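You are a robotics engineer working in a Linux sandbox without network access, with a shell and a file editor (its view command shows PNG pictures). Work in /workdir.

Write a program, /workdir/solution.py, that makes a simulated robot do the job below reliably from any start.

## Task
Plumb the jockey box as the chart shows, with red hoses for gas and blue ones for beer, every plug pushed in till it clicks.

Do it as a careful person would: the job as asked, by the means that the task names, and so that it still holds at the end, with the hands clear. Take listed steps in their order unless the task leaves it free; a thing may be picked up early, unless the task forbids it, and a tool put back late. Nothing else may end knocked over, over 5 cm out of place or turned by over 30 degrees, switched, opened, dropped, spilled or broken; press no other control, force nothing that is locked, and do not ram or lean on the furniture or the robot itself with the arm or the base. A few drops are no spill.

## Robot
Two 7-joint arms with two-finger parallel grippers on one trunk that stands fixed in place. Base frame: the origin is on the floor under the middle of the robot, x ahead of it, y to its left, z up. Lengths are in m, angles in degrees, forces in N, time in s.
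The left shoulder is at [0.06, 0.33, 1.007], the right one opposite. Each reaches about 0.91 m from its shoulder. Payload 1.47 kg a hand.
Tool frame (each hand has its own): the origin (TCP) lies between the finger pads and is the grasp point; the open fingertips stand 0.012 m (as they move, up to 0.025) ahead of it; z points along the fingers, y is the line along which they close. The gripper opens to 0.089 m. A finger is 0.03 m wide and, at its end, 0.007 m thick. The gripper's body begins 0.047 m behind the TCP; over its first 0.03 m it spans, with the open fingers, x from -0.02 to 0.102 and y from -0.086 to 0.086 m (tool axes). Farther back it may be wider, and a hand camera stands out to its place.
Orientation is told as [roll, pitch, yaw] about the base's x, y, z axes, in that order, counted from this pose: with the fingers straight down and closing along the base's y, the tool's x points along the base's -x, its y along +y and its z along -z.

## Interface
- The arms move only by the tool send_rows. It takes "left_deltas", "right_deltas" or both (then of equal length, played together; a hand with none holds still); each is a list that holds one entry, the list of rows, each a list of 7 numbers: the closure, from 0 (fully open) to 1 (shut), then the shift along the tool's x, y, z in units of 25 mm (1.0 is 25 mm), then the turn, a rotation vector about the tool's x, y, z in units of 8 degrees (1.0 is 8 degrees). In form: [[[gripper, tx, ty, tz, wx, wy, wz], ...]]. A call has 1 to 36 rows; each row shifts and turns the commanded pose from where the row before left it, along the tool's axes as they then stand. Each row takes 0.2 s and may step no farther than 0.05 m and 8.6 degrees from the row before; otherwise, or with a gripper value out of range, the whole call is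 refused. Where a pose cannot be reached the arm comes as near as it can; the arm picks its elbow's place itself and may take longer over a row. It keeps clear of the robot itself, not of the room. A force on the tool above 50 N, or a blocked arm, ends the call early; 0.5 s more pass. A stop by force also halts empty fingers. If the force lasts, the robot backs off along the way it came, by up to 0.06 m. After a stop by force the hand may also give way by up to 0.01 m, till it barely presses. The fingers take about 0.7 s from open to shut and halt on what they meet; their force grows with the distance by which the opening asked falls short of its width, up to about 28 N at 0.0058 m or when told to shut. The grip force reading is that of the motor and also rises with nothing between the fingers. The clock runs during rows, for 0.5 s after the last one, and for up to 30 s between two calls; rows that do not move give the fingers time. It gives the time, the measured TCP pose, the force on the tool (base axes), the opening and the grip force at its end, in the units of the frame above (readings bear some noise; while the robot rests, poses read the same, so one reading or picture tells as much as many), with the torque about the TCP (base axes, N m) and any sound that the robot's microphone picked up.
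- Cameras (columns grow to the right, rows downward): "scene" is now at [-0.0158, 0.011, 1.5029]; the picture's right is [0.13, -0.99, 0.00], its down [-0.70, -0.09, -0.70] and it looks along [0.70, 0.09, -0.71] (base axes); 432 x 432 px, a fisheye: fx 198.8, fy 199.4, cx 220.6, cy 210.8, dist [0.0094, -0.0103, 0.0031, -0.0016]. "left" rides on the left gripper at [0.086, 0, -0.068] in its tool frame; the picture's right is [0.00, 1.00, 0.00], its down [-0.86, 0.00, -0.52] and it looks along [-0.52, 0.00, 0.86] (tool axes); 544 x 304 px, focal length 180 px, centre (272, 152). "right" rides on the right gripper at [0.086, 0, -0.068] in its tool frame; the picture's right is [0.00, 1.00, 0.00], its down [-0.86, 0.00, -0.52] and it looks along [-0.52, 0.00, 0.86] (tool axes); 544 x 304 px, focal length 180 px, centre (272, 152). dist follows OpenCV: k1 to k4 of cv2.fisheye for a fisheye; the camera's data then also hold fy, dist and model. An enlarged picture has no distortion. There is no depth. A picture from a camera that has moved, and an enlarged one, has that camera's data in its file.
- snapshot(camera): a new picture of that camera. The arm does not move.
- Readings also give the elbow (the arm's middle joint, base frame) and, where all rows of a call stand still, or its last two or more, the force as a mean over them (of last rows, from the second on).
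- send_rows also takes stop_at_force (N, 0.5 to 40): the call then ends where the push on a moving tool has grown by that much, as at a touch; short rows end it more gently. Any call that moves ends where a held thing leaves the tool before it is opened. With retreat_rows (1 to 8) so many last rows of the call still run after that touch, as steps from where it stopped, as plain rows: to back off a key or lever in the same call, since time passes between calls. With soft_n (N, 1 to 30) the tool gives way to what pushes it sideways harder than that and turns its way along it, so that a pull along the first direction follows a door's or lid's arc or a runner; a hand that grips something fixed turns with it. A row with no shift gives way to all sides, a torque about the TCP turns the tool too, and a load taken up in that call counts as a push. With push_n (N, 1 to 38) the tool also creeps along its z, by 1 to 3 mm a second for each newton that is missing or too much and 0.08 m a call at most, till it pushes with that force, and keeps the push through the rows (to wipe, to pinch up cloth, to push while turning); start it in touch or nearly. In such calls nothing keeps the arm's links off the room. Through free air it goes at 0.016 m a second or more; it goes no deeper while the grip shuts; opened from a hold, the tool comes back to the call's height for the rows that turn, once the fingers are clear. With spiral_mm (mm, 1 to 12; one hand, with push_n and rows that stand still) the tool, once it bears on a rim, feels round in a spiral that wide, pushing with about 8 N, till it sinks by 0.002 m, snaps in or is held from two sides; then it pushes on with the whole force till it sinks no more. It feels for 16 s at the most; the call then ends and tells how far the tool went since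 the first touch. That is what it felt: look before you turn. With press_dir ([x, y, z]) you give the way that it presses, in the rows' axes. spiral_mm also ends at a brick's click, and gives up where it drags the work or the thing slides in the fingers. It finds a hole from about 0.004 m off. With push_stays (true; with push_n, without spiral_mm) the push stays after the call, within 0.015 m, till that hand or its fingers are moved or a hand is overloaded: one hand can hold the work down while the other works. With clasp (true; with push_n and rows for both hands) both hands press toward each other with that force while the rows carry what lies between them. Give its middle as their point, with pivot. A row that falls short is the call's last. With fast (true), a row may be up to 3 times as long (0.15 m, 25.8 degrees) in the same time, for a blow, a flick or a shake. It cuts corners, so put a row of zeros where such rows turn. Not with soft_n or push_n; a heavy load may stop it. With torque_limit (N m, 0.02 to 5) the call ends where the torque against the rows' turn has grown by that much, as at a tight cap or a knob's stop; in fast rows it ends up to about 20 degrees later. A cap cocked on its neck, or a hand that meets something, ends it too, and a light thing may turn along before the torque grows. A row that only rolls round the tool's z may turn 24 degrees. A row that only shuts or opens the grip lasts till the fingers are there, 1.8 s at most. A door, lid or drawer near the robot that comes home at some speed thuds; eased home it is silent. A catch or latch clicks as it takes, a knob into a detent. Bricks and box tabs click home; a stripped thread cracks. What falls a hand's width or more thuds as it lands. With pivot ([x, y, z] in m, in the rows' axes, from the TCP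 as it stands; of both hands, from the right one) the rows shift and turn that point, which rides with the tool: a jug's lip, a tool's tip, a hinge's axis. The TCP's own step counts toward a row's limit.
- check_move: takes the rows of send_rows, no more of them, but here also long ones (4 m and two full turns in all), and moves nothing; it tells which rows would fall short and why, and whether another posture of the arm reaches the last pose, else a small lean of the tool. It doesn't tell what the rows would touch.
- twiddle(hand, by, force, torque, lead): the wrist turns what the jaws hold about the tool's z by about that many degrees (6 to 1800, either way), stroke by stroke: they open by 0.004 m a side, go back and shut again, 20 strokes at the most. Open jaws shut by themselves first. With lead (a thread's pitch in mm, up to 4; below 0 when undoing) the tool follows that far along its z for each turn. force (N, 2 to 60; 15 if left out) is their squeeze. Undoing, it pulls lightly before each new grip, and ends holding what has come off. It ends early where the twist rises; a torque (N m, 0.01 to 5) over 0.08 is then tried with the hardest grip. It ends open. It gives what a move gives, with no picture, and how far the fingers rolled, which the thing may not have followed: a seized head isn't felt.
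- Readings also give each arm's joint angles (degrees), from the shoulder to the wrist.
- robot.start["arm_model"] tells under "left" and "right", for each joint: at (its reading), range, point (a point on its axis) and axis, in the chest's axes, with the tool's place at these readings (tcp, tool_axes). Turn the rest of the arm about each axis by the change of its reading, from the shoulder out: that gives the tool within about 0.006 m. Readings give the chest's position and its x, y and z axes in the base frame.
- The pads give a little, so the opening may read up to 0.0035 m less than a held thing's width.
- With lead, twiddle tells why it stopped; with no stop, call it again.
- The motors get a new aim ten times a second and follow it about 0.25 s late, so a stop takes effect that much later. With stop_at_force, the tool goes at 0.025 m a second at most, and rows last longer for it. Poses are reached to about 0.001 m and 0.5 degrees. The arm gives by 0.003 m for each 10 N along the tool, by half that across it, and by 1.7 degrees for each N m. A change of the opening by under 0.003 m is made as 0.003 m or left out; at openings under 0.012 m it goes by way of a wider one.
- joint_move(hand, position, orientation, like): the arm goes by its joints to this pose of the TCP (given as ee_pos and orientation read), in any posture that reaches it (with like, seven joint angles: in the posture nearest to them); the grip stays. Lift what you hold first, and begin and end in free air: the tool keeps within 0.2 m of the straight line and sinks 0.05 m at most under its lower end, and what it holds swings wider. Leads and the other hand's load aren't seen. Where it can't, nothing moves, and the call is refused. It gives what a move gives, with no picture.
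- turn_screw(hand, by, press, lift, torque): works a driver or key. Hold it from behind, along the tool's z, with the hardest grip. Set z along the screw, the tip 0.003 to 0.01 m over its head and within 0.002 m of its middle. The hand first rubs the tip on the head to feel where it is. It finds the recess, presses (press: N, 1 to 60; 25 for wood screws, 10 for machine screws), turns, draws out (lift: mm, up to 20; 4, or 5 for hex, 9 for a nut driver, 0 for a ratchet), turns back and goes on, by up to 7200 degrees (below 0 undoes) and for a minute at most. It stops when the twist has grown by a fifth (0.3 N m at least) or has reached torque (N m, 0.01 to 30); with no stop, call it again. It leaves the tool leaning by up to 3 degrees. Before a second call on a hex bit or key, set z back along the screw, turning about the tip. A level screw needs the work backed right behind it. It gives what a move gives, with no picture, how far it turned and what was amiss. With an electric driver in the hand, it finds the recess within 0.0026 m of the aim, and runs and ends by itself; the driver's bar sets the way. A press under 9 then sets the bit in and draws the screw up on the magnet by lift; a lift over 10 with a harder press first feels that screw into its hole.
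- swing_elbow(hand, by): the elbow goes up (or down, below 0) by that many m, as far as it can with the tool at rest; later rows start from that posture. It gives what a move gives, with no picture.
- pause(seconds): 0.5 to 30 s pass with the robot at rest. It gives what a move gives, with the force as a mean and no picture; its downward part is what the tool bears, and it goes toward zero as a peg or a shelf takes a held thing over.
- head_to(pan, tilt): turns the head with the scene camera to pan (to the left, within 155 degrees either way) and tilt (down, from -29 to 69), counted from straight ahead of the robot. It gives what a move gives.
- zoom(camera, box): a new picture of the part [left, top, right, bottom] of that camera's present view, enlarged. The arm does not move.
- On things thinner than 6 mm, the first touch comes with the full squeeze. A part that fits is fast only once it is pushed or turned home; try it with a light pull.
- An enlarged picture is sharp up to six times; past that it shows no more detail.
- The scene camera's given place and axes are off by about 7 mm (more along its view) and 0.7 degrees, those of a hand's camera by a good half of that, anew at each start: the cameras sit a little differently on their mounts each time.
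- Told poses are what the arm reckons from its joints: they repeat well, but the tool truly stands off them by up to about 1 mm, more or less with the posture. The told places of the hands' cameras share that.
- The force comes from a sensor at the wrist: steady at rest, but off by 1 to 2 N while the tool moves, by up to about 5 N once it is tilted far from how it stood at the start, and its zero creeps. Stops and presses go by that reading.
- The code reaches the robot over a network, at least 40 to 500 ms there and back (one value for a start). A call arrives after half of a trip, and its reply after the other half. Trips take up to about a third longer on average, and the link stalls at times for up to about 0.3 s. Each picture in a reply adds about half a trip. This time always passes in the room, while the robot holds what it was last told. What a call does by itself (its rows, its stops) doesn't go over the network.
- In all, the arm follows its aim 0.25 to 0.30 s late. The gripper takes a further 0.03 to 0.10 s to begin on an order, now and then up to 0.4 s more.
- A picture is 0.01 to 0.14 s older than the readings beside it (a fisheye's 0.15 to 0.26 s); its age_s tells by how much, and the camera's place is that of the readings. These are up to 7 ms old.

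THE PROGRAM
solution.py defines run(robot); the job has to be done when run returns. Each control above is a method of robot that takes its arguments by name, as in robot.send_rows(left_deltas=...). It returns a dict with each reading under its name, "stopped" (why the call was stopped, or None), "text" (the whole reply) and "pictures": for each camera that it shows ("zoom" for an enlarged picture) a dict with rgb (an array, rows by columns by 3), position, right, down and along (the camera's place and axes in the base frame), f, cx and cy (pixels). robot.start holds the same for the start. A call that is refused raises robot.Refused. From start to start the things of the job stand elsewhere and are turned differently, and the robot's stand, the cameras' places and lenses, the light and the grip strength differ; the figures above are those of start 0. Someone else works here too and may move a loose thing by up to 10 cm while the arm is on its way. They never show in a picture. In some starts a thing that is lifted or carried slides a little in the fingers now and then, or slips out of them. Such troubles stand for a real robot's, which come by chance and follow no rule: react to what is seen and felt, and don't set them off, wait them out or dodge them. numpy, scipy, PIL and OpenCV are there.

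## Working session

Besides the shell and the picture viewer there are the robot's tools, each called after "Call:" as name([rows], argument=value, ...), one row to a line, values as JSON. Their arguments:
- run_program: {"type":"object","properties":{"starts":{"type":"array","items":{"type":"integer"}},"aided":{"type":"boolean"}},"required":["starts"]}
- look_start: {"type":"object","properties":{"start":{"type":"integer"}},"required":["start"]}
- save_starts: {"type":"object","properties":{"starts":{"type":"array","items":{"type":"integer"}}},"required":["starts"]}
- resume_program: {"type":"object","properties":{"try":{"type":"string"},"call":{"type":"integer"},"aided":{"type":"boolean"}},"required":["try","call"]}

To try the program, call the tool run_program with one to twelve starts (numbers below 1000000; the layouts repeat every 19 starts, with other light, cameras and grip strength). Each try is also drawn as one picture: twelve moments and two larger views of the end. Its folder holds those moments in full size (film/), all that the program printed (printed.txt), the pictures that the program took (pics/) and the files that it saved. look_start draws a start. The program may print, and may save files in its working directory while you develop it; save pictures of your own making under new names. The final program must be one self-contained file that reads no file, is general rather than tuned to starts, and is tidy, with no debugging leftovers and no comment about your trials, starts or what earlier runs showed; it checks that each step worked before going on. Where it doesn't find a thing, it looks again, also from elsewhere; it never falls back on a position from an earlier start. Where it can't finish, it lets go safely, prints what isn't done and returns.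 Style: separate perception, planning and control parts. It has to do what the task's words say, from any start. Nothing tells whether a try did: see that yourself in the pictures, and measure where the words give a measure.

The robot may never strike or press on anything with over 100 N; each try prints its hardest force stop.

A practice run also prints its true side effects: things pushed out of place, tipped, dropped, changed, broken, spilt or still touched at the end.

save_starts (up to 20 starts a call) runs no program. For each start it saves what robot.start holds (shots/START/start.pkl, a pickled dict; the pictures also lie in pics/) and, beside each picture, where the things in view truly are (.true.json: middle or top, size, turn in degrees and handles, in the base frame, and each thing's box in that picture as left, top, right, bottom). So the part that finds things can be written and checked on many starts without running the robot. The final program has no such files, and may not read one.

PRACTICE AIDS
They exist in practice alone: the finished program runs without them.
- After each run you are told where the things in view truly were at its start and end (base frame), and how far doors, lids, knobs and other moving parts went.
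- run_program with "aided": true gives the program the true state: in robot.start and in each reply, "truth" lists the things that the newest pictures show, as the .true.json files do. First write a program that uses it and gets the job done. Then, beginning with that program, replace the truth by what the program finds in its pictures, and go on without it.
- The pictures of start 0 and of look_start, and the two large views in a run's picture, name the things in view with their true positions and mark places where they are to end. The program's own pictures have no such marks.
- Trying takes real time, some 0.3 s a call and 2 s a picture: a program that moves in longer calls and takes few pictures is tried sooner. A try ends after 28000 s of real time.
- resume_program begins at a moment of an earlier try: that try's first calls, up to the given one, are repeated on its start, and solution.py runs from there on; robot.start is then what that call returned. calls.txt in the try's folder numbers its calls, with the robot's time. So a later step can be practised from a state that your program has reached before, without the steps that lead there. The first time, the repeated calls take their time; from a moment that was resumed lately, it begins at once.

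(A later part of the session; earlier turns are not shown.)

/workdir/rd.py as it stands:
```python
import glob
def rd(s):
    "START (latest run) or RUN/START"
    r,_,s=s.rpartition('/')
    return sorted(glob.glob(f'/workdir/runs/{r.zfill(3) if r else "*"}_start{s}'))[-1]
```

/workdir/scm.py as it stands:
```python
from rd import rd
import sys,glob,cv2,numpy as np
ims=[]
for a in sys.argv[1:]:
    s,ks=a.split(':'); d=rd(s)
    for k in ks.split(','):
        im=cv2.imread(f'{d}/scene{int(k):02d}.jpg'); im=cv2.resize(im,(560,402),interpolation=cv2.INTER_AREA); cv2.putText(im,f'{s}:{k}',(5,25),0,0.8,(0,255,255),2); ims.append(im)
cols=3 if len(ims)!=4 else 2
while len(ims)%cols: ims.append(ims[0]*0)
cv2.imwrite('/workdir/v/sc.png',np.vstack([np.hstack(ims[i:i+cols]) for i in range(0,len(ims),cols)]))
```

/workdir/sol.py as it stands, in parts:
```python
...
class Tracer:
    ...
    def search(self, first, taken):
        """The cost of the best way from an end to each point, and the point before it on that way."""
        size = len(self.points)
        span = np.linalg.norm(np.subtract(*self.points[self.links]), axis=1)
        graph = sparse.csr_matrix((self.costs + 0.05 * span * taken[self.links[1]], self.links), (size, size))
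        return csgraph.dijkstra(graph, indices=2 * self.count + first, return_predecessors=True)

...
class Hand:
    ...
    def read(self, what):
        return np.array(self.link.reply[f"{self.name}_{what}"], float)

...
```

```bash
cd /workdir && cut -c1-200 runs/030_start133/log.txt | sed -n 60,200p
```

```text
   t239.0 r [0.4755, -0.4261, 0.7585] [-0.2, -9.5, -98.2] F[0.0, 0.4, -0.3] T[-0.07, 0.0, -0.01] w0.0167 q[36, 17, -44, 138, 4, 30, -92] {'stop_at_force': 6} 
   t240.9 r [0.4755, -0.4246, 0.7464] [-0.1, -9.5, -98.2] F[-0.1, 0.1, 0.3] T[-0.04, -0.02, 0.0] w0.0165 q[34, 19, -42, 138, 6, 28, -93] {'stop_at_force': 4} ["stopped in row 4 (right hand): the force
   scene04 call 117
   t242.0 r [0.4754, -0.4246, 0.7464] [-0.1, -9.5, -98.2] F[-0.1, 0.3, 0.1] T[-0.03, 0.0, -0.01] w0.0316 q[34, 19, -42, 138, 6, 28, -93]  
   t245.8 r [0.4774, -0.4118, 0.8257] [-0.1, -9.5, -98.2] F[-0.2, 0.0, -0.3] T[0.0, -0.02, -0.01] w0.0316 q[41, 4, -48, 136, -10, 42, -81] {'stop_at_force': 8} 
   t268.5 r [0.1989, -0.5481, 1.1292] [0.3, -0.4, -45.0] F[-0.3, -0.3, 0.0] T[0.05, -0.03, -0.01] w0.0316 q[35, -68, -33, 116, -36, 122, -136] {'stop_at_force': 8} 
SURVEY 3 call 132 {} ['r P(0.62,-0.13,-73,0.99)-P(0.44,0.56,110,0.96) 0.649 u0', 'r P(0.51,-0.26,-90,0.99)-P(0.52,0.45,90,0.98) 0.648 u1', 'b P(0.47,-0.26,-89,0.98)-none 0.648 u0', 'b P(0.56,0.26,90,0
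PLAN R r(0.62,-0.11,-73 HI) o32 -> (0.44,-0.17,-90)
   t275.0 r [0.2, -0.5499, 1.1303] [-0.1, 0.0, -45.0] F[-0.1, 0.1, 0.0] T[-0.02, -0.01, -0.02] w0.0316 q[28, -63, -33, 116, -34, 118, -142]  
   t279.8 r [0.5725, -0.1294, 1.0598] [0.0, -8.6, -73.2] F[-0.1, 0.4, -0.2] T[-0.05, -0.02, -0.01] w0.0316 q[39, 17, -17, 78, -4, 87, -84]  
   t291.1 r [0.6172, -0.1096, 0.797] [0.0, -9.7, -73.1] F[-0.3, 0.1, 0.0] T[0.0, -0.04, 0.0] w0.0316 q[37, 36, -15, 93, -1, 53, -81] {'stop_at_force': 8} 
   sight03 [-0.5  1.3  0. ] -0.3
   t292.9 r [0.6176, -0.1089, 0.7685] [0.0, -9.8, -73.7] F[-0.1, 0.2, 0.1] T[-0.01, 0.0, 0.0] w0.0316 q[38, 39, -16, 94, 0, 50, -81] {'stop_at_force': 8} 
   t294.9 r [0.6178, -0.109, 0.748] [0.1, -9.8, -73.2] F[-0.2, 0.3, -0.1] T[-0.02, -0.03, 0.0] w0.0316 q[38, 41, -15, 94, 0, 47, -82] {'stop_at_force': 4} 
   t295.8 r [0.6176, -0.109, 0.747] [0.1, -9.8, -73.2] F[-0.1, 0.1, 0.1] T[0.0, -0.02, 0.0] w0.0316 q[38, 41, -15, 94, 0, 47, -81]  
   t296.5 r [0.6179, -0.109, 0.746] [0.1, -9.8, -73.2] F[-0.2, -0.1, 0.4] T[0.02, -0.03, 0.01] w0.0316 q[38, 41, -15, 94, 0, 47, -81]  
   t297.4 r [0.6175, -0.1089, 0.7461] [0.2, -9.8, -73.2] F[0.7, 0.0, 1.9] T[0.0, -0.04, 0.0] w0.0316 q[38, 41, -15, 94, 0, 47, -81]  
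   touch 1.9 [0.2 0.1]
   t299.0 r [0.618, -0.108, 0.7461] [0.1, -9.8, -73.2] F[-0.5, 0.0, 0.5] T[-0.02, -0.02, -0.01] w0.0316 q[38, 42, -15, 94, 0, 47, -81]  
   t300.2 r [0.6178, -0.1078, 0.7465] [0.0, -9.7, -73.1] F[-0.8, 0.1, 1.0] T[0.0, -0.01, 0.01] w0.0165 q[38, 42, -15, 94, 0, 47, -81]  
   t302.4 r [0.616, -0.1062, 0.7863] [0.1, -9.8, -73.1] F[-0.2, 0.2, -0.5] T[-0.03, -0.01, 0.0] w0.0165 q[38, 37, -15, 93, 0, 52, -81] {'stop_at_force': 6} 
   scene05 call 146
   t328.0 r [0.4396, -0.1645, 0.7586] [0.0, -9.5, -89.9] F[-0.3, 0.0, -0.2] T[0.0, -0.03, 0.0] w0.0165 q[47, 13, -20, 136, -7, 36, -57] {'stop_at_force': 6} 
   t329.7 r [0.4398, -0.165, 0.7489] [0.0, -9.5, -89.4] F[-0.2, 0.4, 0.2] T[-0.01, -0.04, 0.0] w0.0165 q[47, 15, -20, 136, -6, 34, -57] {'stop_at_force': 4} ["stopped in row 4 (right hand): the force 
   scene06 call 149
   t330.8 r [0.4399, -0.1644, 0.7487] [0.0, -9.8, -89.4] F[-0.4, 0.1, -0.1] T[0.0, -0.05, 0.0] w0.0316 q[47, 15, -20, 136, -7, 34, -57]  
   t334.6 r [0.4394, -0.1507, 0.8282] [0.1, -9.7, -89.4] F[-0.3, 0.4, -0.2] T[-0.06, -0.05, -0.01] w0.0316 q[48, 4, -19, 132, -10, 48, -55] {'stop_at_force': 8} 
   t363.4 r [0.2003, -0.5493, 1.1306] [0.0, -0.2, -45.0] F[-0.4, 0.2, 0.1] T[-0.03, -0.06, -0.01] w0.0316 q[43, -71, -32, 114, -39, 127, -130] {'stop_at_force': 8} 
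SURVEY 4 call 164 {} ['r P(0.51,-0.26,-90,0.99)-P(0.52,0.45,90,0.98) 0.648 u0', 'r P(0.44,-0.19,-90,0.99)-P(0.44,0.52,93,0.98) 0.647 u0', 'b P(0.47,-0.26,-89,0.98)-P(0.47,0.45,91,0.96) 0.648 u0', 'b P
PLAN R r(0.44,-0.17,-90 HI) o32 -> (0.44,-0.35,-90)
   t369.9 r [0.2005, -0.55, 1.13] [0.0, -0.2, -45.0] F[-0.2, 0.1, 0.2] T[-0.01, -0.01, -0.01] w0.0316 q[28, -63, -33, 116, -34, 118, -142]  
   t374.1 r [0.4415, -0.1682, 1.0591] [-0.2, -8.4, -89.5] F[0.1, 0.1, 0.0] T[-0.01, 0.0, -0.02] w0.0316 q[29, -9, -1, 108, -8, 85, -62]  
   t385.9 r [0.4418, -0.1681, 0.7976] [0.1, -9.5, -89.6] F[-0.3, 0.4, -0.1] T[-0.05, -0.04, -0.01] w0.0316 q[27, 7, 0, 135, -13, 43, -54] {'stop_at_force': 8} 
   sight04 [-0.9  1.9  0. ] -0.2
   t387.8 r [0.4403, -0.1676, 0.7675] [0.0, -10.1, -89.6] F[-0.2, 0.4, 0.2] T[-0.05, -0.04, -0.01] w0.0316 q[27, 11, 0, 136, -14, 38, -52] {'stop_at_force': 8} 
   t389.8 r [0.4409, -0.1664, 0.7472] [-0.1, -9.6, -90.1] F[0.0, 0.3, 0.3] T[-0.04, 0.0, -0.02] w0.0316 q[27, 14, -1, 136, -15, 35, -51] {'stop_at_force': 4} 
   t390.6 r [0.4413, -0.1665, 0.7464] [0.0, -9.6, -90.1] F[-0.1, 0.1, 0.3] T[0.0, -0.03, -0.01] w0.0316 q[27, 14, -1, 136, -15, 35, -51]  
   t391.5 r [0.4414, -0.1664, 0.746] [0.0, -9.6, -90.1] F[-0.3, 0.0, 1.4] T[0.0, -0.01, -0.01] w0.0316 q[27, 14, -1, 136, -15, 35, -51]  
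   t392.3 r [0.4411, -0.1663, 0.7459] [0.1, -9.5, -90.1] F[1.3, -0.2, 2.7] T[-0.01, -0.03, -0.02] w0.0316 q[27, 14, -1, 136, -15, 35, -51]  
   touch 1.6 [0.4 0.2]
   t393.1 r [0.4404, -0.1663, 0.7459] [0.0, -9.6, -90.1] F[-0.2, 0.2, 1.0] T[-0.02, -0.02, -0.01] w0.0316 q[27, 14, -1, 136, -15, 35, -51]  
   t394.3 r [0.4403, -0.1663, 0.7463] [0.0, -9.6, -90.1] F[-0.4, 0.1, 1.6] T[-0.02, -0.03, -0.01] w0.0167 q[27, 14, -1, 136, -15, 35, -51]  
   t396.5 r [0.4416, -0.1636, 0.7869] [0.0, -9.6, -89.6] F[-0.2, 0.4, -0.3] T[-0.04, -0.03, -0.01] w0.0167 q[27, 9, 0, 135, -13, 41, -53] {'stop_at_force': 6} 
   scene07 call 178
   t421.9 r [0.4408, -0.3454, 0.7603] [0.0, -10.1, -90.0] F[-0.2, 0.3, 0.1] T[-0.05, -0.04, -0.01] w0.0165 q[18, 5, -16, 147, -18, 30, -73] {'stop_at_force': 6} 
   t423.7 r [0.4401, -0.3443, 0.7463] [0.1, -9.5, -90.0] F[-0.2, 0.2, 0.3] T[0.0, -0.06, -0.01] w0.0165 q[17, 8, -16, 147, -17, 26, -73] {'stop_at_force': 4} ["stopped in row 4 (right hand): the force
   scene08 call 181
   t424.8 r [0.44, -0.3444, 0.7463] [0.1, -9.5, -90.5] F[-0.3, 0.2, 0.2] T[-0.02, -0.04, -0.01] w0.0316 q[17, 8, -16, 147, -17, 27, -73]  
   t428.6 r [0.4395, -0.3309, 0.8253] [0.1, -9.5, -90.5] F[-0.5, 0.5, 0.2] T[-0.07, -0.07, -0.01] w0.0316 q[18, -5, -14, 145, -16, 42, -73] {'stop_at_force': 8} 
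   t452.0 r [0.2017, -0.5508, 1.1303] [-0.2, -0.2, -44.6] F[-0.2, 0.2, 0.0] T[-0.02, -0.04, -0.03] w0.0316 q[19, -58, -33, 117, -30, 114, -148] {'stop_at_force': 8} 
SURVEY 5 call 196 {} ['r P(0.44,0.35,93,1.00)-P(0.44,-0.37,-90,0.99) 0.648 u0', 'r P(0.51,-0.26,-90,0.99)-P(0.52,0.45,90,0.98) 0.648 u0', 'b P(0.47,-0.26,-89,0.98)-P(0.47,0.45,91,0.96) 0.648 u0', 'b P
PLAN L b(0.47,0.43,91 HI) o32 -> (0.48,0.57,89)
   t458.6 l [0.2003, 0.5501, 1.1299] [0.0, -0.2, 44.8] F[0.2, 0.1, 0.0] T[-0.02, 0.03, -0.02] w0.0316 q[27, -62, -33, 116, -34, 118, -142]  
   t461.0 l [0.4662, 0.4294, 1.0586] [0.1, -8.6, 90.9] F[-0.2, 0.0, 0.5] T[0.0, -0.04, -0.02] w0.0316 q[32, -16, -35, 112, -18, 82, -88]  
   t472.1 l [0.4664, 0.4307, 0.7968] [0.1, -9.5, 90.2] F[0.0, 0.1, 0.5] T[-0.03, -0.01, -0.02] w0.0316 q[28, 5, -38, 140, -11, 34, -91] {'stop_at_force': 8} 
   sight05 [2.5 4.2 0. ] -0.2
   t473.9 l [0.469, 0.4345, 0.7684] [-0.3, -10.0, 90.7] F[0.0, -0.1, 0.4] T[-0.01, -0.01, 0.0] w0.0316 q[30, 12, -40, 141, -5, 28, -94] {'stop_at_force': 8} 
   t476.1 l [0.4693, 0.434, 0.7475] [0.2, -9.6, 90.3] F[0.0, -0.4, 0.5] T[0.05, -0.01, -0.01] w0.0316 q[27, 16, -37, 141, 0, 26, -98] {'stop_at_force': 4} 
   t476.9 l [0.4694, 0.4337, 0.7465] [0.2, -9.7, 90.4] F[-0.2, -0.2, 0.4] T[0.01, -0.03, -0.01] w0.0316 q[28, 16, -37, 141, 0, 26, -97]  
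   t477.7 l [0.4684, 0.4338, 0.7456] [0.2, -9.7, 90.4] F[-0.1, -0.1, 0.8] T[-0.02, -0.02, -0.01] w0.0316 q[27, 16, -37, 141, 0, 25, -97]  
   t478.5 l [0.4692, 0.4341, 0.7454] [0.2, -9.7, 90.4] F[-1.6, -0.1, 3.3] T[-0.03, -0.01, -0.02] w0.0316 q[27, 16, -37, 141, 0, 25, -98]  
   touch 1.1 [ 0.2 -0.1]
   t479.3 l [0.4692, 0.434, 0.7455] [0.2, -9.7, 90.4] F[-0.2, -0.1, 0.8] T[-0.02, -0.05, -0.01] w0.0316 q[27, 16, -37, 141, 0, 25, -97]  
   t480.3 l [0.4696, 0.4337, 0.7463] [0.1, -9.7, 90.4] F[0.7, 0.1, 1.5] T[-0.01, -0.03, -0.01] w0.0167 q[27, 16, -37, 141, 0, 25, -97]  
   t482.6 l [0.4659, 0.4257, 0.7873] [0.2, -9.7, 90.4] F[-0.1, 0.0, 0.0] T[0.03, -0.03, -0.01] w0.0167 q[31, 7, -40, 141, -9, 33, -91] {'stop_at_force': 6} 
   scene09 call 210
   t506.8 l [0.484, 0.5658, 0.7585] [-0.1, -9.7, 89.5] F[0.0, 0.0, 0.1] T[0.01, -0.02, -0.01] w0.0165 q[15, 24, -40, 130, 14, 28, -125] {'stop_at_force': 6} 
   t508.2 l [0.4851, 0.565, 0.7468] [0.0, -9.7, 89.0] F[-0.1, 0.0, 0.4] T[0.0, -0.03, -0.03] w0.0165 q[14, 26, -38, 129, 15, 27, -126] {'stop_at_force': 4} 
   scene10 call 213
   t509.3 l [0.4851, 0.565, 0.7469] [0.0, -9.7, 89.0] F[-0.2, -0.1, 0.7] T[0.0, -0.05, -0.03] w0.0316 q[14, 26, -38, 129, 15, 27, -126]  
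   t513.1 l [0.4838, 0.5511, 0.8255] [-0.1, -9.8, 89.0] F[-0.3, -0.3, 0.1] T[0.04, -0.05, -0.01] w0.0316 q[25, 13, -50, 130, 2, 38, -116] {'stop_at_force': 8} 
   t534.8 l [0.2006, 0.5489, 1.1296] [0.1, -0.2, 45.1] F[-0.1, -0.1, 0.1] T[0.01, -0.01, -0.01] w0.0316 q[21, -59, -33, 117, -31, 114, -146] {'stop_at_force': 8} 
SURVEY 6 call 228 {} ['r P(0.44,0.35,93,1.00)-P(0.44,-0.37,-90,0.99) 0.648 u0', 'r P(0.51,-0.26,-90,0.99)-P(0.52,0.45,90,0.98) 0.648 u0', 'b P(0.48,-0.13,-86,0.98)-P(0.48,0.58,89,0.97) 0.647 u0', 'b P
PLAN R r(0.44,-0.35,-90) o32 -> (0.52,-0.47,-80)
   t541.5 r [0.2002, -0.5501, 1.1295] [-0.2, -0.2, -45.1] F[-0.2, 0.1, 0.2] T[0.0, -0.05, 0.0] w0.0316 q[28, -63, -33, 116, -34, 118, -142]  
   t544.4 r [0.4423, -0.3457, 1.0595] [-0.2, -8.4, -90.0] F[-0.3, 0.3, 0.3] T[-0.01, -0.05, 0.0] w0.0316 q[29, -20, -21, 117, -16, 84, -79]  
   t555.5 r [0.4441, -0.3466, 0.7979] [0.3, -9.4, -90.1] F[-0.2, 0.3, 0.2] T[-0.02, -0.05, 0.0] w0.0316 q[27, -1, -25, 146, -17, 36, -75] {'stop_at_force': 8} 
   sight06 [-2.3  2.   0. ] 0.1
   t557.4 r [0.4406, -0.3447, 0.7682] [0.2, -9.9, -90.0] F[-0.1, 0.2, 0.3] T[0.0, -0.02, -0.01] w0.0316 q[26, 4, -25, 147, -16, 31, -74] {'stop_at_force': 8} 
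   t559.4 r [0.441, -0.3448, 0.7473] [-0.3, -9.9, -89.9] F[-0.3, 0.3, 0.3] T[-0.02, -0.06, 0.0] w0.0316 q[26, 8, -24, 147, -14, 27, -75] {'stop_at_force': 4} 
   t560.2 r [0.4408, -0.3449, 0.7464] [-0.3, -9.9, -89.9] F[-0.3, 0.3, -0.2] T[-0.03, -0.05, 0.01] w0.0316 q[26, 8, -24, 147, -14, 27, -75]  
   t561.0 r [0.4407, -0.3448, 0.7464] [-0.3, -9.9, -89.9] F[-0.2, 0.3, 0.2] T[-0.02, -0.03, 0.0] w0.0316 q[26, 8, -24, 147, -14, 27, -75]  
   t561.8 r [0.4408, -0.3448, 0.746] [-0.1, -9.9, -90.0] F[0.7, -0.2, 2.2] T[-0.02, -0.11, -0.01] w0.0316 q[26, 8, -24, 147, -14, 26, -75]  
   touch 1.8 [0.  0.1]
   t562.6 r [0.4404, -0.3444, 0.7461] [-0.2, -9.9, -90.0] F[-0.2, 0.2, 1.3] T[-0.02, -0.06, 0.0] w0.0316 q[26, 8, -24, 147, -14, 27, -75]  
   t563.6 r [0.4407, -0.3443, 0.7465] [-0.2, -9.9, -90.0] F[0.6, 0.2, 1.1] T[0.02, -0.05, -0.01] w0.0167 q[26, 8, -24, 147, -14, 27, -75]  
   t565.9 r [0.4425, -0.3426, 0.7867] [-0.2, -9.9, -89.9] F[-0.2, 0.6, 0.0] T[-0.05, -0.05, -0.01] w0.0167 q[26, 1, -24, 146, -16, 35, -74] {'stop_at_force': 6} 
   scene11 call 242
   t573.6 r [0.5245, -0.465, 0.7592] [0.1, -9.5, -80.4] F[-0.2, 0.4, 0.2] T[-0.06, -0.04, 0.0] w0.0167 q[13, 20, -26, 130, 0, 28, -111] {'stop_at_force': 6} 
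   t575.0 r [0.5245, -0.4662, 0.7464] [0.1, -9.5, -80.4] F[0.0, 0.5, 0.1] T[-0.03, 0.01, -0.01] w0.0167 q[12, 22, -25, 130, 1, 27, -112] {'stop_at_force': 4} 
   scene12 call 245
   t576.1 r [0.5245, -0.4661, 0.7463] [0.0, -10.0, -80.4] F[-0.3, 0.3, 0.0] T[-0.03, -0.04, 0.0] w0.0316 q[13, 22, -26, 130, 0, 26, -111]  
   t579.9 r [0.5219, -0.4525, 0.8253] [0.1, -10.0, -80.4] F[-0.1, 0.5, -0.1] T[-0.05, -0.02, -0.01] w0.0316 q[17, 10, -28, 129, -7, 39, -105] {'stop_at_force': 8} 
   t603.7 r [0.2009, -0.5507, 1.1298] [0.2, 0.0, -45.1] F[0.0, 0.2, 0.0] T[-0.01, -0.01, -0.01] w0.0316 q[12, -55, -32, 117, -28, 111, -153] {'stop_at_force': 8} 
SURVEY 7 call 260 {} ['r P(0.44,0.22,95,0.99)-P(0.53,-0.49,-78,0.98) 0.650 u0', 'r P(0.52,0.45,90,0.98)-P(0.51,-0.26,-90,0.95) 0.648 u0', 'b P(0.48,-0.13,-86,0.98)-P(0.48,0.58,89,0.97) 0.648 u0', 'b P
PLAN L r(0.45,0.20,95) o32 -> reg-cider@-0 & R r(0.53,-0.47,-78) o32 -> keg-cider@-120
   t610.8 l [0.2, 0.5502, 1.1296] [0.1, -0.2, 45.2] F[-0.1, -0.3, 0.1] T[0.04, -0.02, -0.02] w0.0316 q[26, -62, -33, 116, -33, 117, -142]  
   t614.8 l [0.4434, 0.2001, 1.0607] [0.2, -8.2, 95.0] F[-0.1, -0.2, 0.1] T[0.03, -0.04, -0.02] w0.0316 q[26, -11, -2, 109, -8, 86, -61]  
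   t626.8 l [0.4465, 0.2005, 0.7972] [0.0, -16.1, 95.0] F[-0.3, -0.2, 0.4] T[0.01, -0.07, -0.03] w0.0316 q[25, 8, 0, 133, -19, 48, -46] {'stop_at_force': 8} 
   sight07 [1.1 3.8 0. ] -0.9
   t628.6 l [0.4463, 0.2041, 0.7694] [0.0, -16.1, 94.5] F[0.1, -0.3, 0.5] T[0.01, -0.03, -0.02] w0.0316 q[25, 12, 0, 134, -20, 44, -45] {'stop_at_force': 8} 
   t630.6 l [0.4464, 0.2043, 0.7485] [-0.1, -16.0, 94.0] F[0.0, -0.2, 0.3] T[0.01, -0.02, -0.02] w0.0316 q[25, 15, -1, 134, -22, 40, -44] {'stop_at_force': 4} 
   t631.4 l [0.4462, 0.2043, 0.7475] [-0.1, -16.0, 94.0] F[-0.1, -0.3, 0.3] T[0.02, -0.05, -0.02] w0.0316 q[25, 15, -1, 134, -22, 40, -44]  
   t632.2 l [0.4463, 0.2042, 0.7471] [-0.1, -16.0, 94.0] F[-0.1, -0.6, 1.4] T[0.05, -0.01, -0.03] w0.0316 q[25, 15, -1, 134, -22, 40, -44]  
   t633.0 l [0.4464, 0.2042, 0.747] [0.0, -16.0, 94.0] F[-0.4, 0.0, 3.0] T[0.01, 0.02, -0.04] w0.0316 q[25, 15, -1, 134, -22, 40, -44]  
   touch 1.2 [ 0.  -0.2]
   t633.8 l [0.4463, 0.2042, 0.7471] [-0.1, -16.0, 94.0] F[0.0, -0.5, 0.8] T[0.03, -0.02, -0.02] w0.0316 q[25, 15, -1, 134, -22, 40, -44]  
   t634.8 l [0.4461, 0.2041, 0.7474] [0.0, -16.0, 94.0] F[-0.7, -0.7, 1.5] T[0.02, 0.03, -0.02] w0.0167 q[25, 15, -1, 134, -22, 40, -44]  
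   t635.6 r [0.2001, -0.5497, 1.13] [0.1, 0.0, -45.1] F[-0.1, 0.3, 0.1] T[-0.04, -0.04, -0.01] w0.0316 q[28, -63, -33, 116, -34, 118, -142]  
   t638.4 r [0.5293, -0.4671, 1.0585] [0.0, -8.9, -77.8] F[-0.4, 0.6, -0.1] T[-0.06, -0.08, 0.0] w0.0316 q[48, -3, -59, 101, -11, 77, -110]  
   t649.5 r [0.5271, -0.4694, 0.7963] [0.0, -15.9, -78.3] F[-0.2, 0.5, 0.1] T[-0.05, -0.04, 0.01] w0.0316 q[38, 20, -50, 131, 1, 30, -112] {'stop_at_force': 8} 
   sight08 [-3.7  1.2  0. ] -0.0
   t651.2 r [0.5249, -0.4665, 0.77] [0.0, -15.9, -78.4] F[-0.1, 0.4, 0.0] T[-0.04, -0.04, -0.01] w0.0316 q[36, 24, -46, 132, 4, 26, -113] {'stop_at_force': 8} 
   t653.2 r [0.5255, -0.4677, 0.7495] [0.0, -15.9, -77.8] F[-0.2, 0.5, 0.1] T[-0.06, -0.05, 0.01] w0.0316 q[33, 27, -44, 132, 8, 23, -116] {'stop_at_force': 4} 
   t654.0 r [0.5259, -0.4678, 0.7483] [0.1, -15.8, -77.8] F[-0.2, 0.4, 0.2] T[-0.04, -0.06, 0.0] w0.0316 q[33, 27, -43, 132, 8, 23, -116]  
   t654.8 r [0.5247, -0.4667, 0.7476] [0.0, -15.8, -77.8] F[-0.3, 0.2, 0.2] T[-0.05, -0.05, 0.01] w0.0316 q[33, 27, -43, 132, 8, 23, -116]  
   t655.6 r [0.5249, -0.467, 0.7476] [0.0, -15.8, -77.8] F[-0.8, 1.7, 2.4] T[0.01, -0.01, 0.0] w0.0316 q[33, 27, -43, 132, 8, 23, -116]  
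   touch 1.8 [-0.2  0.5]
   t656.4 r [0.5248, -0.4673, 0.7476] [0.0, -15.8, -77.9] F[-0.4, 0.2, 0.4] T[-0.06, -0.05, 0.01] w0.0316 q[33, 27, -43, 132, 8, 23, -116]  
   t657.6 r [0.5248, -0.4672, 0.748] [0.0, -15.8, -77.8] F[-0.5, 0.2, 1.2] T[-0.03, -0.04, 0.01] w0.0167 q[33, 27, -43, 132, 8, 23, -116]  
   t675.2 l [0.5314, 0.2912, 0.9588] [0.0, -16.1, 90.1] F[-0.2, -0.1, 0.2] T[0.01, -0.07, -0.02] w0.0165 q[17, 3, -5, 112, -16, 70, -71] {'stop_at_force': 6} 
   t675.2 r [0.531, -0.2088, 0.9584] [0.0, -15.9, -89.8] F[-0.3, 0.2, -0.1] T[-0.04, -0.05, 0.01] w0.0165 q[69, 11, -51, 107, -7, 72, -69] {'stop_at_force': 6} 
   scene13 call 286
   t684.4 l [0.6291, 0.2151, 0.7892] [0.0, -16.1, -3.9] F[0.0, -0.3, 0.0] T[0.02, -0.02, -0.01] w0.0167 q[10, 24, 1, 119, -7, 21, -166] {'stop_at_force': 10} 
   ring 0.9 [-0.  -0.   0.1] plug 0.31 [ 0.3 -0.5  0. ] 0.9
   held01 standoff [35.   0.  -0.2] call 288
   t687.1 l [0.6568, 0.2144, 0.7898] [0.0, -16.6, -3.4] F[0.0, -0.1, -0.1] T[-0.01, -0.01, -0.04] w0.0167 q[7, 28, 4, 113, -10, 23, -164] {'stop_at_force': 8} 
   t688.1 l [0.664, 0.2145, 0.7897] [0.0, -17.1, -3.4] F[-0.4, -0.4, -0.1] T[0.03, -0.05, -0.03] w0.0167 q[7, 29, 4, 112, -10, 23, -164] {'stop_at_force': 6} 
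   t690.8 l [0.6742, 0.2141, 0.7903] [0.1, -17.0, -3.8] F[4.0, -0.8, -1.5] T[0.04, -0.02, -0.02] w0.0167 q[7, 30, 4, 109, -10, 24, -165] {'stop_at_force': 9} ["stopped in row 9 (left hand): the force 
   mouth 0.0 0.0 5.2
   t691.6 l [0.6744, 0.214, 0.7902] [-0.4, -17.0, -3.5] F[-3.0, 1.3, 2.5] T[0.1, -0.04, 0.07] w0.0167 q[6, 30, 5, 109, -10, 24, -165]  
   t692.4 l [0.6763, 0.2137, 0.7903] [0.1, -16.8, -3.7] F[-6.0, 0.3, 3.0] T[0.04, -0.01, -0.01] w0.0167 q[7, 31, 4, 108, -10, 25, -165]  
   t693.2 l [0.6771, 0.2137, 0.7905] [0.2, -16.5, -3.7] F[-9.9, 0.9, 3.6] T[0.04, 0.04, 0.0] w0.0167 q[7, 31, 5, 108, -10, 26, -165]  
   t694.0 l [0.6781, 0.2136, 0.7907] [-0.2, -16.4, -3.5] F[-14.2, 1.8, 5.0] T[0.03, 0.07, 0.02] w0.0167 q[6, 31, 5, 107, -10, 26, -165]  
   t694.8 l [0.6788, 0.2135, 0.7907] [0.0, -16.0, -3.6] F[-18.6, 1.9, 4.3] T[0.08, 0.18, 0.03] w0.0167 q[6, 31, 5, 107, -10, 27, -165]  
   t695.6 l [0.6831, 0.213, 0.7904] [0.2, -16.8, -3.3] F[-13.4, 0.3, 0.9] T[0.07, 0.22, -0.01] w0.0167 q[7, 32, 4, 106, -10, 26, -164]  ['heard: snap']
   pressed 5 True 14.1 [0.1 0.5] [-13.4   0.6   0.9]
   t696.4 l [0.6831, 0.213, 0.7902] [0.0, -17.4, -3.4] F[4.4, -2.2, -6.4] T[0.02, 0.25, -0.09] w0.0167 q[7, 32, 4, 107, -11, 25, -164]  
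   scene14 call 299
   t697.9 l [0.6831, 0.213, 0.7903] [0.0, -17.3, -3.4] F[-0.1, -0.6, 0.1] T[0.07, -0.01, -0.01] w0.0316 q[7, 32, 4, 107, -11, 25, -164]  
   t701.8 l [0.6581, 0.2155, 0.8713] [0.1, -17.8, -3.4] F[-0.2, -0.6, 0.0] T[0.06, -0.03, -0.02] w0.0316 q[5, 19, 7, 111, -9, 32, -166] {'stop_at_force': 8} 
```

```bash
cd /workdir && cat > seg.py <<'EOF'
import sys,glob,re
st,k=sys.argv[1].split(':'); a=int(sys.argv[2]) if len(sys.argv)>2 else 0; b=int(sys.argv[3]) if len(sys.argv)>3 else 999
d=sorted(glob.glob(f'runs/*_start{st}'))[-1] if '_' not in st else 'runs/'+st
L=open(d+'/log.txt').read().split('\n')
i=[n for n,l in enumerate(L) if l.startswith(f'SURVEY {k} ')][0]
j=next((n for n,l in enumerate(L) if n>i and l.startswith('SURVEY')),len(L))
out=[]
for l in L[i:j]:
    l=re.sub(r" q\[.*?\]","",l); l=re.sub(r" T\[.*?\]","",l); l=l.replace("{'stop_at_force': ","{").replace(', ',' ')
    l=re.sub(r'\["stopped in row (\d+).*',r'STOP\1',l)
    out.append(l.strip()[:230])
print(len(out),'lines'); print('\n'.join(f'{n} {l}' for n,l in list(enumerate(out))[a:b]))
EOF
python seg.py 133:7 48 130; python scm.py 133:14,15
```

```text
139 lines
48 t741.3 r [0.7214 -0.2092 0.9835] [-0.6 74.2 -120.9] F[-0.2 0.2 -0.4] w0.0167 {10}
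49 ring 0.84 [-0.2  0.4  0. ] plug 0.3 [ 0.7  1.2 -1.1] 0.2
50 held02 standoff [35.   0.  -0.7] call 306
51 t744.0 r [0.7188 -0.2105 0.9555] [0.8 73.7 -119.1] F[-0.1 0.0 -0.5] w0.0167 {8}
52 t745.0 r [0.7188 -0.2101 0.9495] [0.7 73.7 -119.1] F[0.0 0.1 -0.5] w0.0167 {6}
53 t747.4 r [0.7186 -0.21 0.939] [-0.5 74.0 -120.4] F[-1.1 -0.3 3.0] w0.0165 {9}
54 mouth 0.0 0.0 5.0
55 t748.2 r [0.7186 -0.2101 0.939] [-0.2 74.3 -120.1] F[-2.9 -0.6 7.0] w0.0165
56 t749.0 r [0.7186 -0.2101 0.939] [0.6 74.3 -119.7] F[-1.9 -0.3 10.5] w0.0165
57 t749.8 r [0.7186 -0.2098 0.939] [0.9 73.9 -119.2] F[-2.9 -0.2 14.0] w0.0165
58 t750.6 r [0.7185 -0.21 0.9391] [1.1 74.2 -118.9] F[-2.6 -0.5 17.8] w0.0165
59 t751.4 r [0.7184 -0.2102 0.939] [0.6 74.6 -119.2] F[-0.1 0.4 19.2] w0.0165
60 t752.2 r [0.7184 -0.2099 0.939] [2.0 74.2 -118.2] F[-1.8 -0.3 22.2] w0.0165
61 t753.0 r [0.7192 -0.2096 0.939] [1.1 73.0 -118.8] F[-3.4 -0.1 25.0] w0.0165
62 t753.8 r [0.7195 -0.2099 0.9389] [-2.9 73.5 -123.0] F[-2.0 -0.2 24.6] w0.0165
63 t754.6 r [0.7186 -0.2108 0.939] [-1.1 75.7 -121.1] F[0.6 0.5 24.0] w0.0165
64 t755.4 r [0.7181 -0.2094 0.9388] [5.5 74.2 -114.6] F[0.1 -0.3 24.3] w0.0165
65 t756.2 r [0.7197 -0.2082 0.9388] [0.7 71.2 -119.3] F[0.9 0.2 23.7] w0.0165
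66 t757.0 r [0.7202 -0.2101 0.9388] [-6.5 73.1 -126.3] F[0.2 0.5 25.6] w0.0165
67 t758.0 r [0.7183 -0.2115 0.939] [-1.3 77.1 -121.2] F[0.4 0.4 23.8] w0.0165
68 t758.8 r [0.718 -0.2095 0.9389] [6.8 74.2 -113.2] F[-1.2 0.3 25.2] w0.0165
69 t759.6 r [0.7196 -0.2083 0.9388] [1.8 70.8 -118.5] F[0.5 0.5 24.3] w0.0165
70 t760.4 r [0.7203 -0.21 0.9389] [-6.6 72.9 -126.4] F[0.4 1.1 23.9] w0.0165
71 t761.2 r [0.7185 -0.2116 0.939] [-1.9 77.2 -121.7] F[-1.8 -0.3 25.3] w0.0165
72 t762.0 r [0.718 -0.2094 0.9391] [6.8 74.3 -113.4] F[-0.3 0.1 24.1] w0.0165
73 t762.8 r [0.7199 -0.208 0.9386] [0.7 70.6 -119.3] F[1.7 -0.1 23.7] w0.0165
74 t763.7 r [0.7202 -0.21 0.9388] [-6.0 73.0 -126.0] F[0.0 1.1 25.5] w0.0165
75 t764.5 r [0.7183 -0.2115 0.9391] [-2.3 77.1 -122.1] F[-0.9 0.2 23.9] w0.0165
76 t765.3 r [0.7179 -0.2096 0.9389] [6.9 74.2 -113.5] F[-0.1 0.2 24.3] w0.0165
77 pressed 21 False 5.1 [-1.2 -0.2] [ 0.1  0.  24.7]
78 t766.1 r [0.7174 -0.2092 0.9389] [5.2 73.1 -115.6] F[6.2 1.0 6.6] w0.0165
79 t767.7 r [0.7162 -0.2109 0.9459] [-2.0 73.0 -121.5] F[-0.4 -0.1 -0.6] w0.0165 {15}
80 t768.9 r [0.718 -0.2115 0.9568] [-1.3 73.7 -121.3] F[-0.2 0.0 -0.5] w0.0165 {8}
81 t769.9 r [0.7179 -0.2126 0.9485] [0.1 73.9 -119.9] F[-0.2 0.1 -0.3] w0.0165 {6}
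82 t772.1 r [0.7182 -0.212 0.9389] [0.4 74.2 -119.5] F[-2.0 -0.7 4.2] w0.0165 {9}
83 mouth 0.0 0.0018000000000000002 5.2
84 t773.5 r [0.718 -0.2119 0.9496] [0.3 73.9 -119.8] F[0.0 -0.1 -0.6] w0.0165 {15}
85 t774.5 r [0.7202 -0.2087 0.9557] [0.4 73.9 -119.6] F[-0.2 -0.1 -0.4] w0.0165 {8}
86 t775.5 r [0.7188 -0.2087 0.9484] [-0.2 73.5 -120.2] F[-0.2 0.2 -0.6] w0.0165 {6}
87 t777.7 r [0.7202 -0.2081 0.9366] [-0.3 73.6 -120.3] F[-0.1 0.7 -0.5] w0.0165 {9}
88 mouth 0.0 -0.0018000000000000002 7.5
89 t779.1 r [0.7196 -0.2092 0.9518] [0.5 74.1 -119.5] F[-0.1 -0.1 -0.6] w0.0165 {15}
90 t779.9 r [0.7208 -0.2118 0.9559] [-0.9 73.9 -120.9] F[-0.2 0.0 -0.6] w0.0165 {8}
91 t780.9 r [0.7207 -0.2115 0.9489] [0.1 73.4 -119.9] F[-0.2 0.0 -0.5] w0.0165 {6}
92 t783.3 r [0.7209 -0.2114 0.9389] [1.2 74.2 -118.8] F[-1.2 -0.4 3.2] w0.0165 {9}
93 mouth 0.002 0.0 5.2
94 t784.7 r [0.7205 -0.2104 0.9491] [-0.7 73.7 -120.6] F[0.1 0.1 -0.8] w0.0165 {15}
95 t785.7 r [0.7165 -0.2099 0.9564] [-0.7 73.7 -120.7] F[-0.1 -0.3 -0.5] w0.0165 {8}
96 t786.7 r [0.7175 -0.2096 0.9493] [0.9 73.9 -119.1] F[-0.1 -0.1 -0.4] w0.0165 {6}
97 t789.1 r [0.7169 -0.2085 0.9389] [1.0 74.2 -118.9] F[-1.6 -0.4 4.3] w0.0165 {9}
98 mouth -0.002 0.0 5.2
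99 t790.6 r [0.7165 -0.2091 0.9492] [-1.7 73.7 -122.0] F[0.0 0.0 -0.7] w0.0165 {15}
100 t791.6 r [0.7179 -0.2134 0.9563] [-0.2 73.8 -120.1] F[-0.1 0.1 -0.6] w0.0165 {8}
101 t792.7 r [0.7167 -0.2131 0.949] [-0.4 73.8 -120.2] F[-0.1 0.0 -0.5] w0.0165 {6}
102 t795.1 r [0.7169 -0.2136 0.9392] [1.3 73.9 -119.0] F[-2.5 -0.4 4.5] w0.0165 {9}
103 mouth 0.0 0.0036000000000000003 4.9
104 t796.5 r [0.7167 -0.2132 0.9489] [1.1 73.6 -118.7] F[-0.1 0.0 -0.7] w0.0165 {15}
105 t797.7 r [0.7207 -0.2068 0.9561] [-1.2 73.7 -121.4] F[-0.2 0.1 -0.6] w0.0165 {8}
106 t798.8 r [0.7203 -0.2077 0.948] [0.6 73.9 -119.1] F[-0.1 -0.1 -0.4] w0.0165 {6}
107 t801.0 r [0.7206 -0.2071 0.937] [-0.8 73.6 -121.0] F[-1.5 -0.9 0.8] w0.0165 {9}
108 mouth 0.0 -0.0036000000000000003 7.1
109 t802.4 r [0.7206 -0.2067 0.9524] [0.9 73.9 -119.3] F[-0.3 0.0 -0.6] w0.0165 {15}
110 t803.4 r [0.7198 -0.214 0.9551] [-0.1 74.3 -119.8] F[0.0 0.0 -0.7] w0.0165 {8}
111 t804.4 r [0.7191 -0.2131 0.9498] [-0.6 73.6 -120.8] F[-0.1 -0.1 -0.5] w0.0165 {6}
112 t806.8 r [0.7198 -0.2143 0.9389] [0.6 74.0 -119.2] F[-2.5 -0.3 4.7] w0.0165 {9}
113 mouth 0.002 0.0025 5.1
114 t808.2 r [0.7196 -0.2134 0.9485] [0.5 73.7 -119.4] F[-0.2 0.1 -0.5] w0.0165 {15}
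115 t809.2 r [0.7147 -0.2119 0.9555] [-1.0 73.5 -121.3] F[0.0 -0.1 -0.9] w0.0165 {8}
116 t810.2 r [0.7168 -0.211 0.95] [-0.3 74.1 -120.1] F[-0.2 0.1 -0.5] w0.0165 {6}
117 t812.6 r [0.7158 -0.2114 0.939] [0.9 74.0 -118.8] F[-1.8 -0.3 3.9] w0.0165 {9}
118 mouth -0.002 0.0025 5.0
119 t814.0 r [0.7152 -0.2117 0.949] [-0.7 73.5 -120.9] F[0.0 0.0 -0.7] w0.0165 {15}
120 t815.2 r [0.7227 -0.2088 0.9563] [0.1 74.1 -120.0] F[-0.3 -0.1 -0.5] w0.0165 {8}
121 t816.2 r [0.7214 -0.2098 0.9488] [0.4 73.9 -119.8] F[-0.1 0.1 -0.5] w0.0165 {6}
122 t818.5 r [0.7218 -0.2089 0.939] [-0.2 73.6 -119.8] F[-0.8 -0.1 3.3] w0.0165 {9}
123 mouth 0.002 -0.0025 5.1
124 t819.9 r [0.7216 -0.2096 0.9497] [0.0 73.5 -120.2] F[-0.1 0.1 -0.6] w0.0165 {15}
125 t820.9 r [0.718 -0.2077 0.9556] [-0.9 74.0 -121.0] F[-0.1 0.0 -0.6] w0.0165 {8}
126 t821.9 r [0.7186 -0.2064 0.9494] [0.7 74.2 -119.4] F[-0.4 -0.1 -0.5] w0.0165 {6}
127 t824.3 r [0.7186 -0.2075 0.9379] [0.9 73.9 -119.0] F[1.6 -0.1 1.3] w0.0165 {9}
128 mouth -0.002 -0.0025 6.2
129 t825.7 r [0.718 -0.2068 0.9512] [-0.2 73.7 -120.1] F[-0.3 0.0 -0.7] w0.0165 {15}
```

View /workdir/v/sc.png

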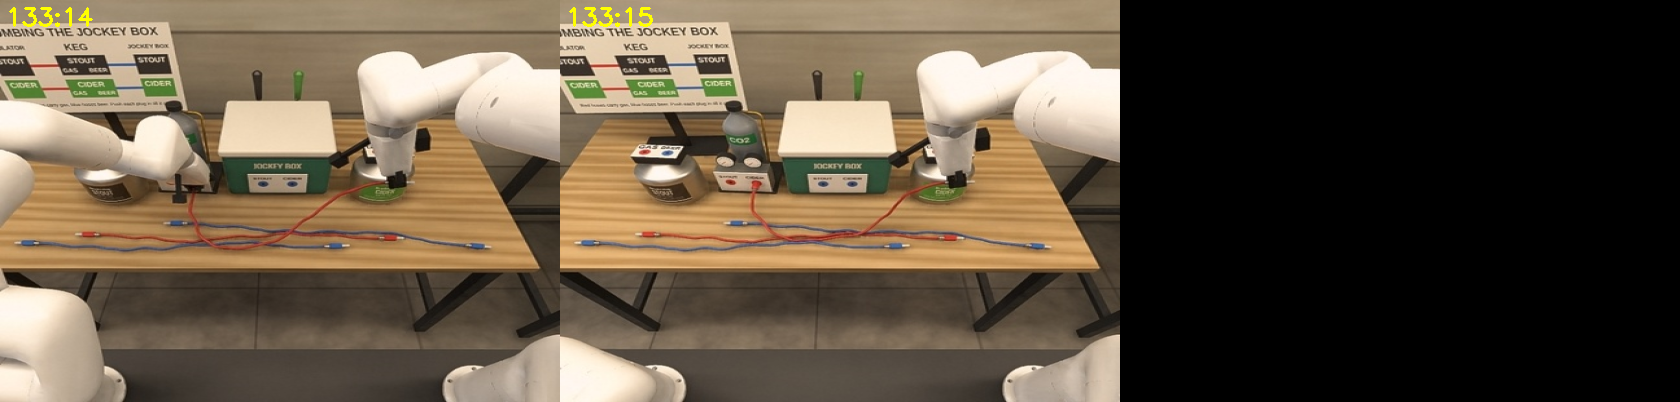

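```bash
cd /workdir && grep -n "STEM_END\|BODY_END\|HOLD_DISTANCE =\|FERRULE_END =" src/0_head.py src/1_perception.py | head; cat > t30.py <<'EOF'
import glob,re,sys,numpy as np
rows=[]
for d in sorted(glob.glob('runs/02[5-9]_*')+glob.glob('runs/03*')):
    try: L=open(d+'/log.txt').read().split('\n')
    except: continue
    cur=None
    for n,l in enumerate(L):
        s=l.strip()
        if s.startswith('ring'):
            prev=next(x for x in L[n-1::-1] if x.strip().startswith('t'))
            z=float(re.search(r'\[(.*?)\]',prev).group(1).split(',')[2])
            cur=[d[5:],'keg' if z>0.9 else 'pan',s,[]]; rows.append(cur)
        elif s.startswith('mouth') and cur:
            a=s.split(); cur[3].append(f"m{float(a[3]):.1f}"+('' if 'stopped' in L[n-1] else 'f'))
        elif s.startswith('pressed') and cur:
            a=s.split(); cur[3].append(f"P{a[1]}{'+' if a[2]=='True' else '-'}{a[3]}")
import collections
for kind in('keg','pan'):
    R=[r for r in rows if r[1]==kind and r[3]]
    first=np.array([float(r[3][0][1:].rstrip('f')) for r in R])
    print(kind,len(R),np.histogram(first,bins=[-9,-2,-1,0,1,2,3,4,4.5,5,5.5,6,7,9])[0])
    ok=[float(r[3][-1].split('+')[1]) for r in R if '+' in r[3][-1]]
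    print(' click depth',np.percentile(ok,[0,10,50,90,100]))
    for r in R:
        if len(r[3])>2 or '+' not in r[3][-1]: print('  ',r[0],re.sub(r'\s+',' ',r[2]),' '.join(r[3]))
EOF
python t30.py
```

```text
src/0_head.py:27:STEM_END, BODY_END, FERRULE_END = 0.016, -0.030, -0.039
src/0_head.py:29:HOLD_DISTANCE = -0.019
src/1_perception.py:305:    body_run = np.linspace(BODY_END + 0.004, -0.003, 6)
src/1_perception.py:307:        "core": patch(np.r_[BODY_END + 0.002, body_run, -0.001], [-0.002, 0.002], BODY_RADIUS),
src/1_perception.py:310:        "stem": patch(np.linspace(0.006, STEM_END - 0.002, 5), [-0.0015, 0.0015], 0.003),
src/1_perception.py:311:        "ferrule": patch([BODY_END - 0.004, BODY_END - 0.006], [-0.002, 0, 0.002], FERRULE_RADIUS),
src/1_perception.py:326:            along, across, up = (pattern[part] - [BODY_END / 2, 0, 0]).T
src/1_perception.py:352:        plugs.append(Plug(colour, np.r_[pose[:2], height] - BODY_END / 2 * axis, axis, float(score(pose[None])[0])))
src/1_perception.py:355:            if all(np.linalg.norm(plug.at(BODY_END / 2) - other.at(BODY_END / 2)) > 0.014 for other in plugs[:i])]
src/1_perception.py:375:                        + [plug_arc(BODY_END + 0.0044, BODY_RADIUS, 50, True), plug_arc(BODY_END, 0.00755, 65, True),
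keg 52 [ 0  0  0  0  1  0  5 10  9 17  4  4  2]
 click depth [14.   14.88 16.1  17.54 21.8 ]
   028_start126 ring 0.84 [ 0. -0.5 0. ] plug 0.34 [ 0.2 0.7 -1.7] -2.6 m1.0 m1.0 m6.5f P6+17.7
   030_start133 ring 0.84 [-0.2 0.4 0. ] plug 0.3 [ 0.7 1.2 -1.1] 0.2 m5.0f P21-5.1 m5.2f m7.5f m5.2f m5.2f m4.9f m7.1f m5.1f m5.0f m5.1f m6.2f
   030_start133 ring 0.85 [-0.3 1.3 0. ] plug 0.32 [ 0.1 0.6 -0.1] 5.3 m6.5f P21-6.5 m6.1f m8.3f m6.4f m6.4f m6.4f m7.9f m6.5f m6.5f m6.6f m7.0f
   030_start133 ring 0.81 [0.1 0.5 0. ] plug 0.24 [-0. 1.3 -1.3] 3.0 m8.2f P21-22.1
   030_start133 ring 0.49 [-6.1 7.3 0. ] plug 0.33 [ 0. 1.4 -1.2] -3.6 m4.7f P21-4.9 m4.5f m8.1f P8+21.8
pan 54 [ 0  1  0  0  0  2  2  3  9 13 10 12  2]
 click depth [14.1 15.  17.  18.9 20.4]
   028_start118 ring 0.74 [0. 0. 0.5] plug 0.28 [ 0.1 -1.9 0.7] -4.8 m5.1f P21-11.5
   030_start133 ring 0.92 [-0. -0.4 -0. ] plug 0.31 [ 0.1 -0.7 -0.2] 0.6 m4.8 P21-12.6
   030_start133 ring 0.82 [-0. 0.8 -0.6] plug 0.22 [-0. -0.8 0.1] -1.8 m-1.3 m6.3f P21-10.5
   030_start133 ring 0.82 [-0. 1.4 -0. ] plug 0.18 [ 0.3 -0.4 0.3] 0.2 m4.5 P21-10.7 m-1.3 m-1.8 m-1.5 m-1.6 m3.9f P19+15.7
   030_start133 ring 0.9 [0. 0.2 0.3] plug 0.33 [ 0. -0.3 -0.5] -2.5 m2.0 m3.0 P13+19.8
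```

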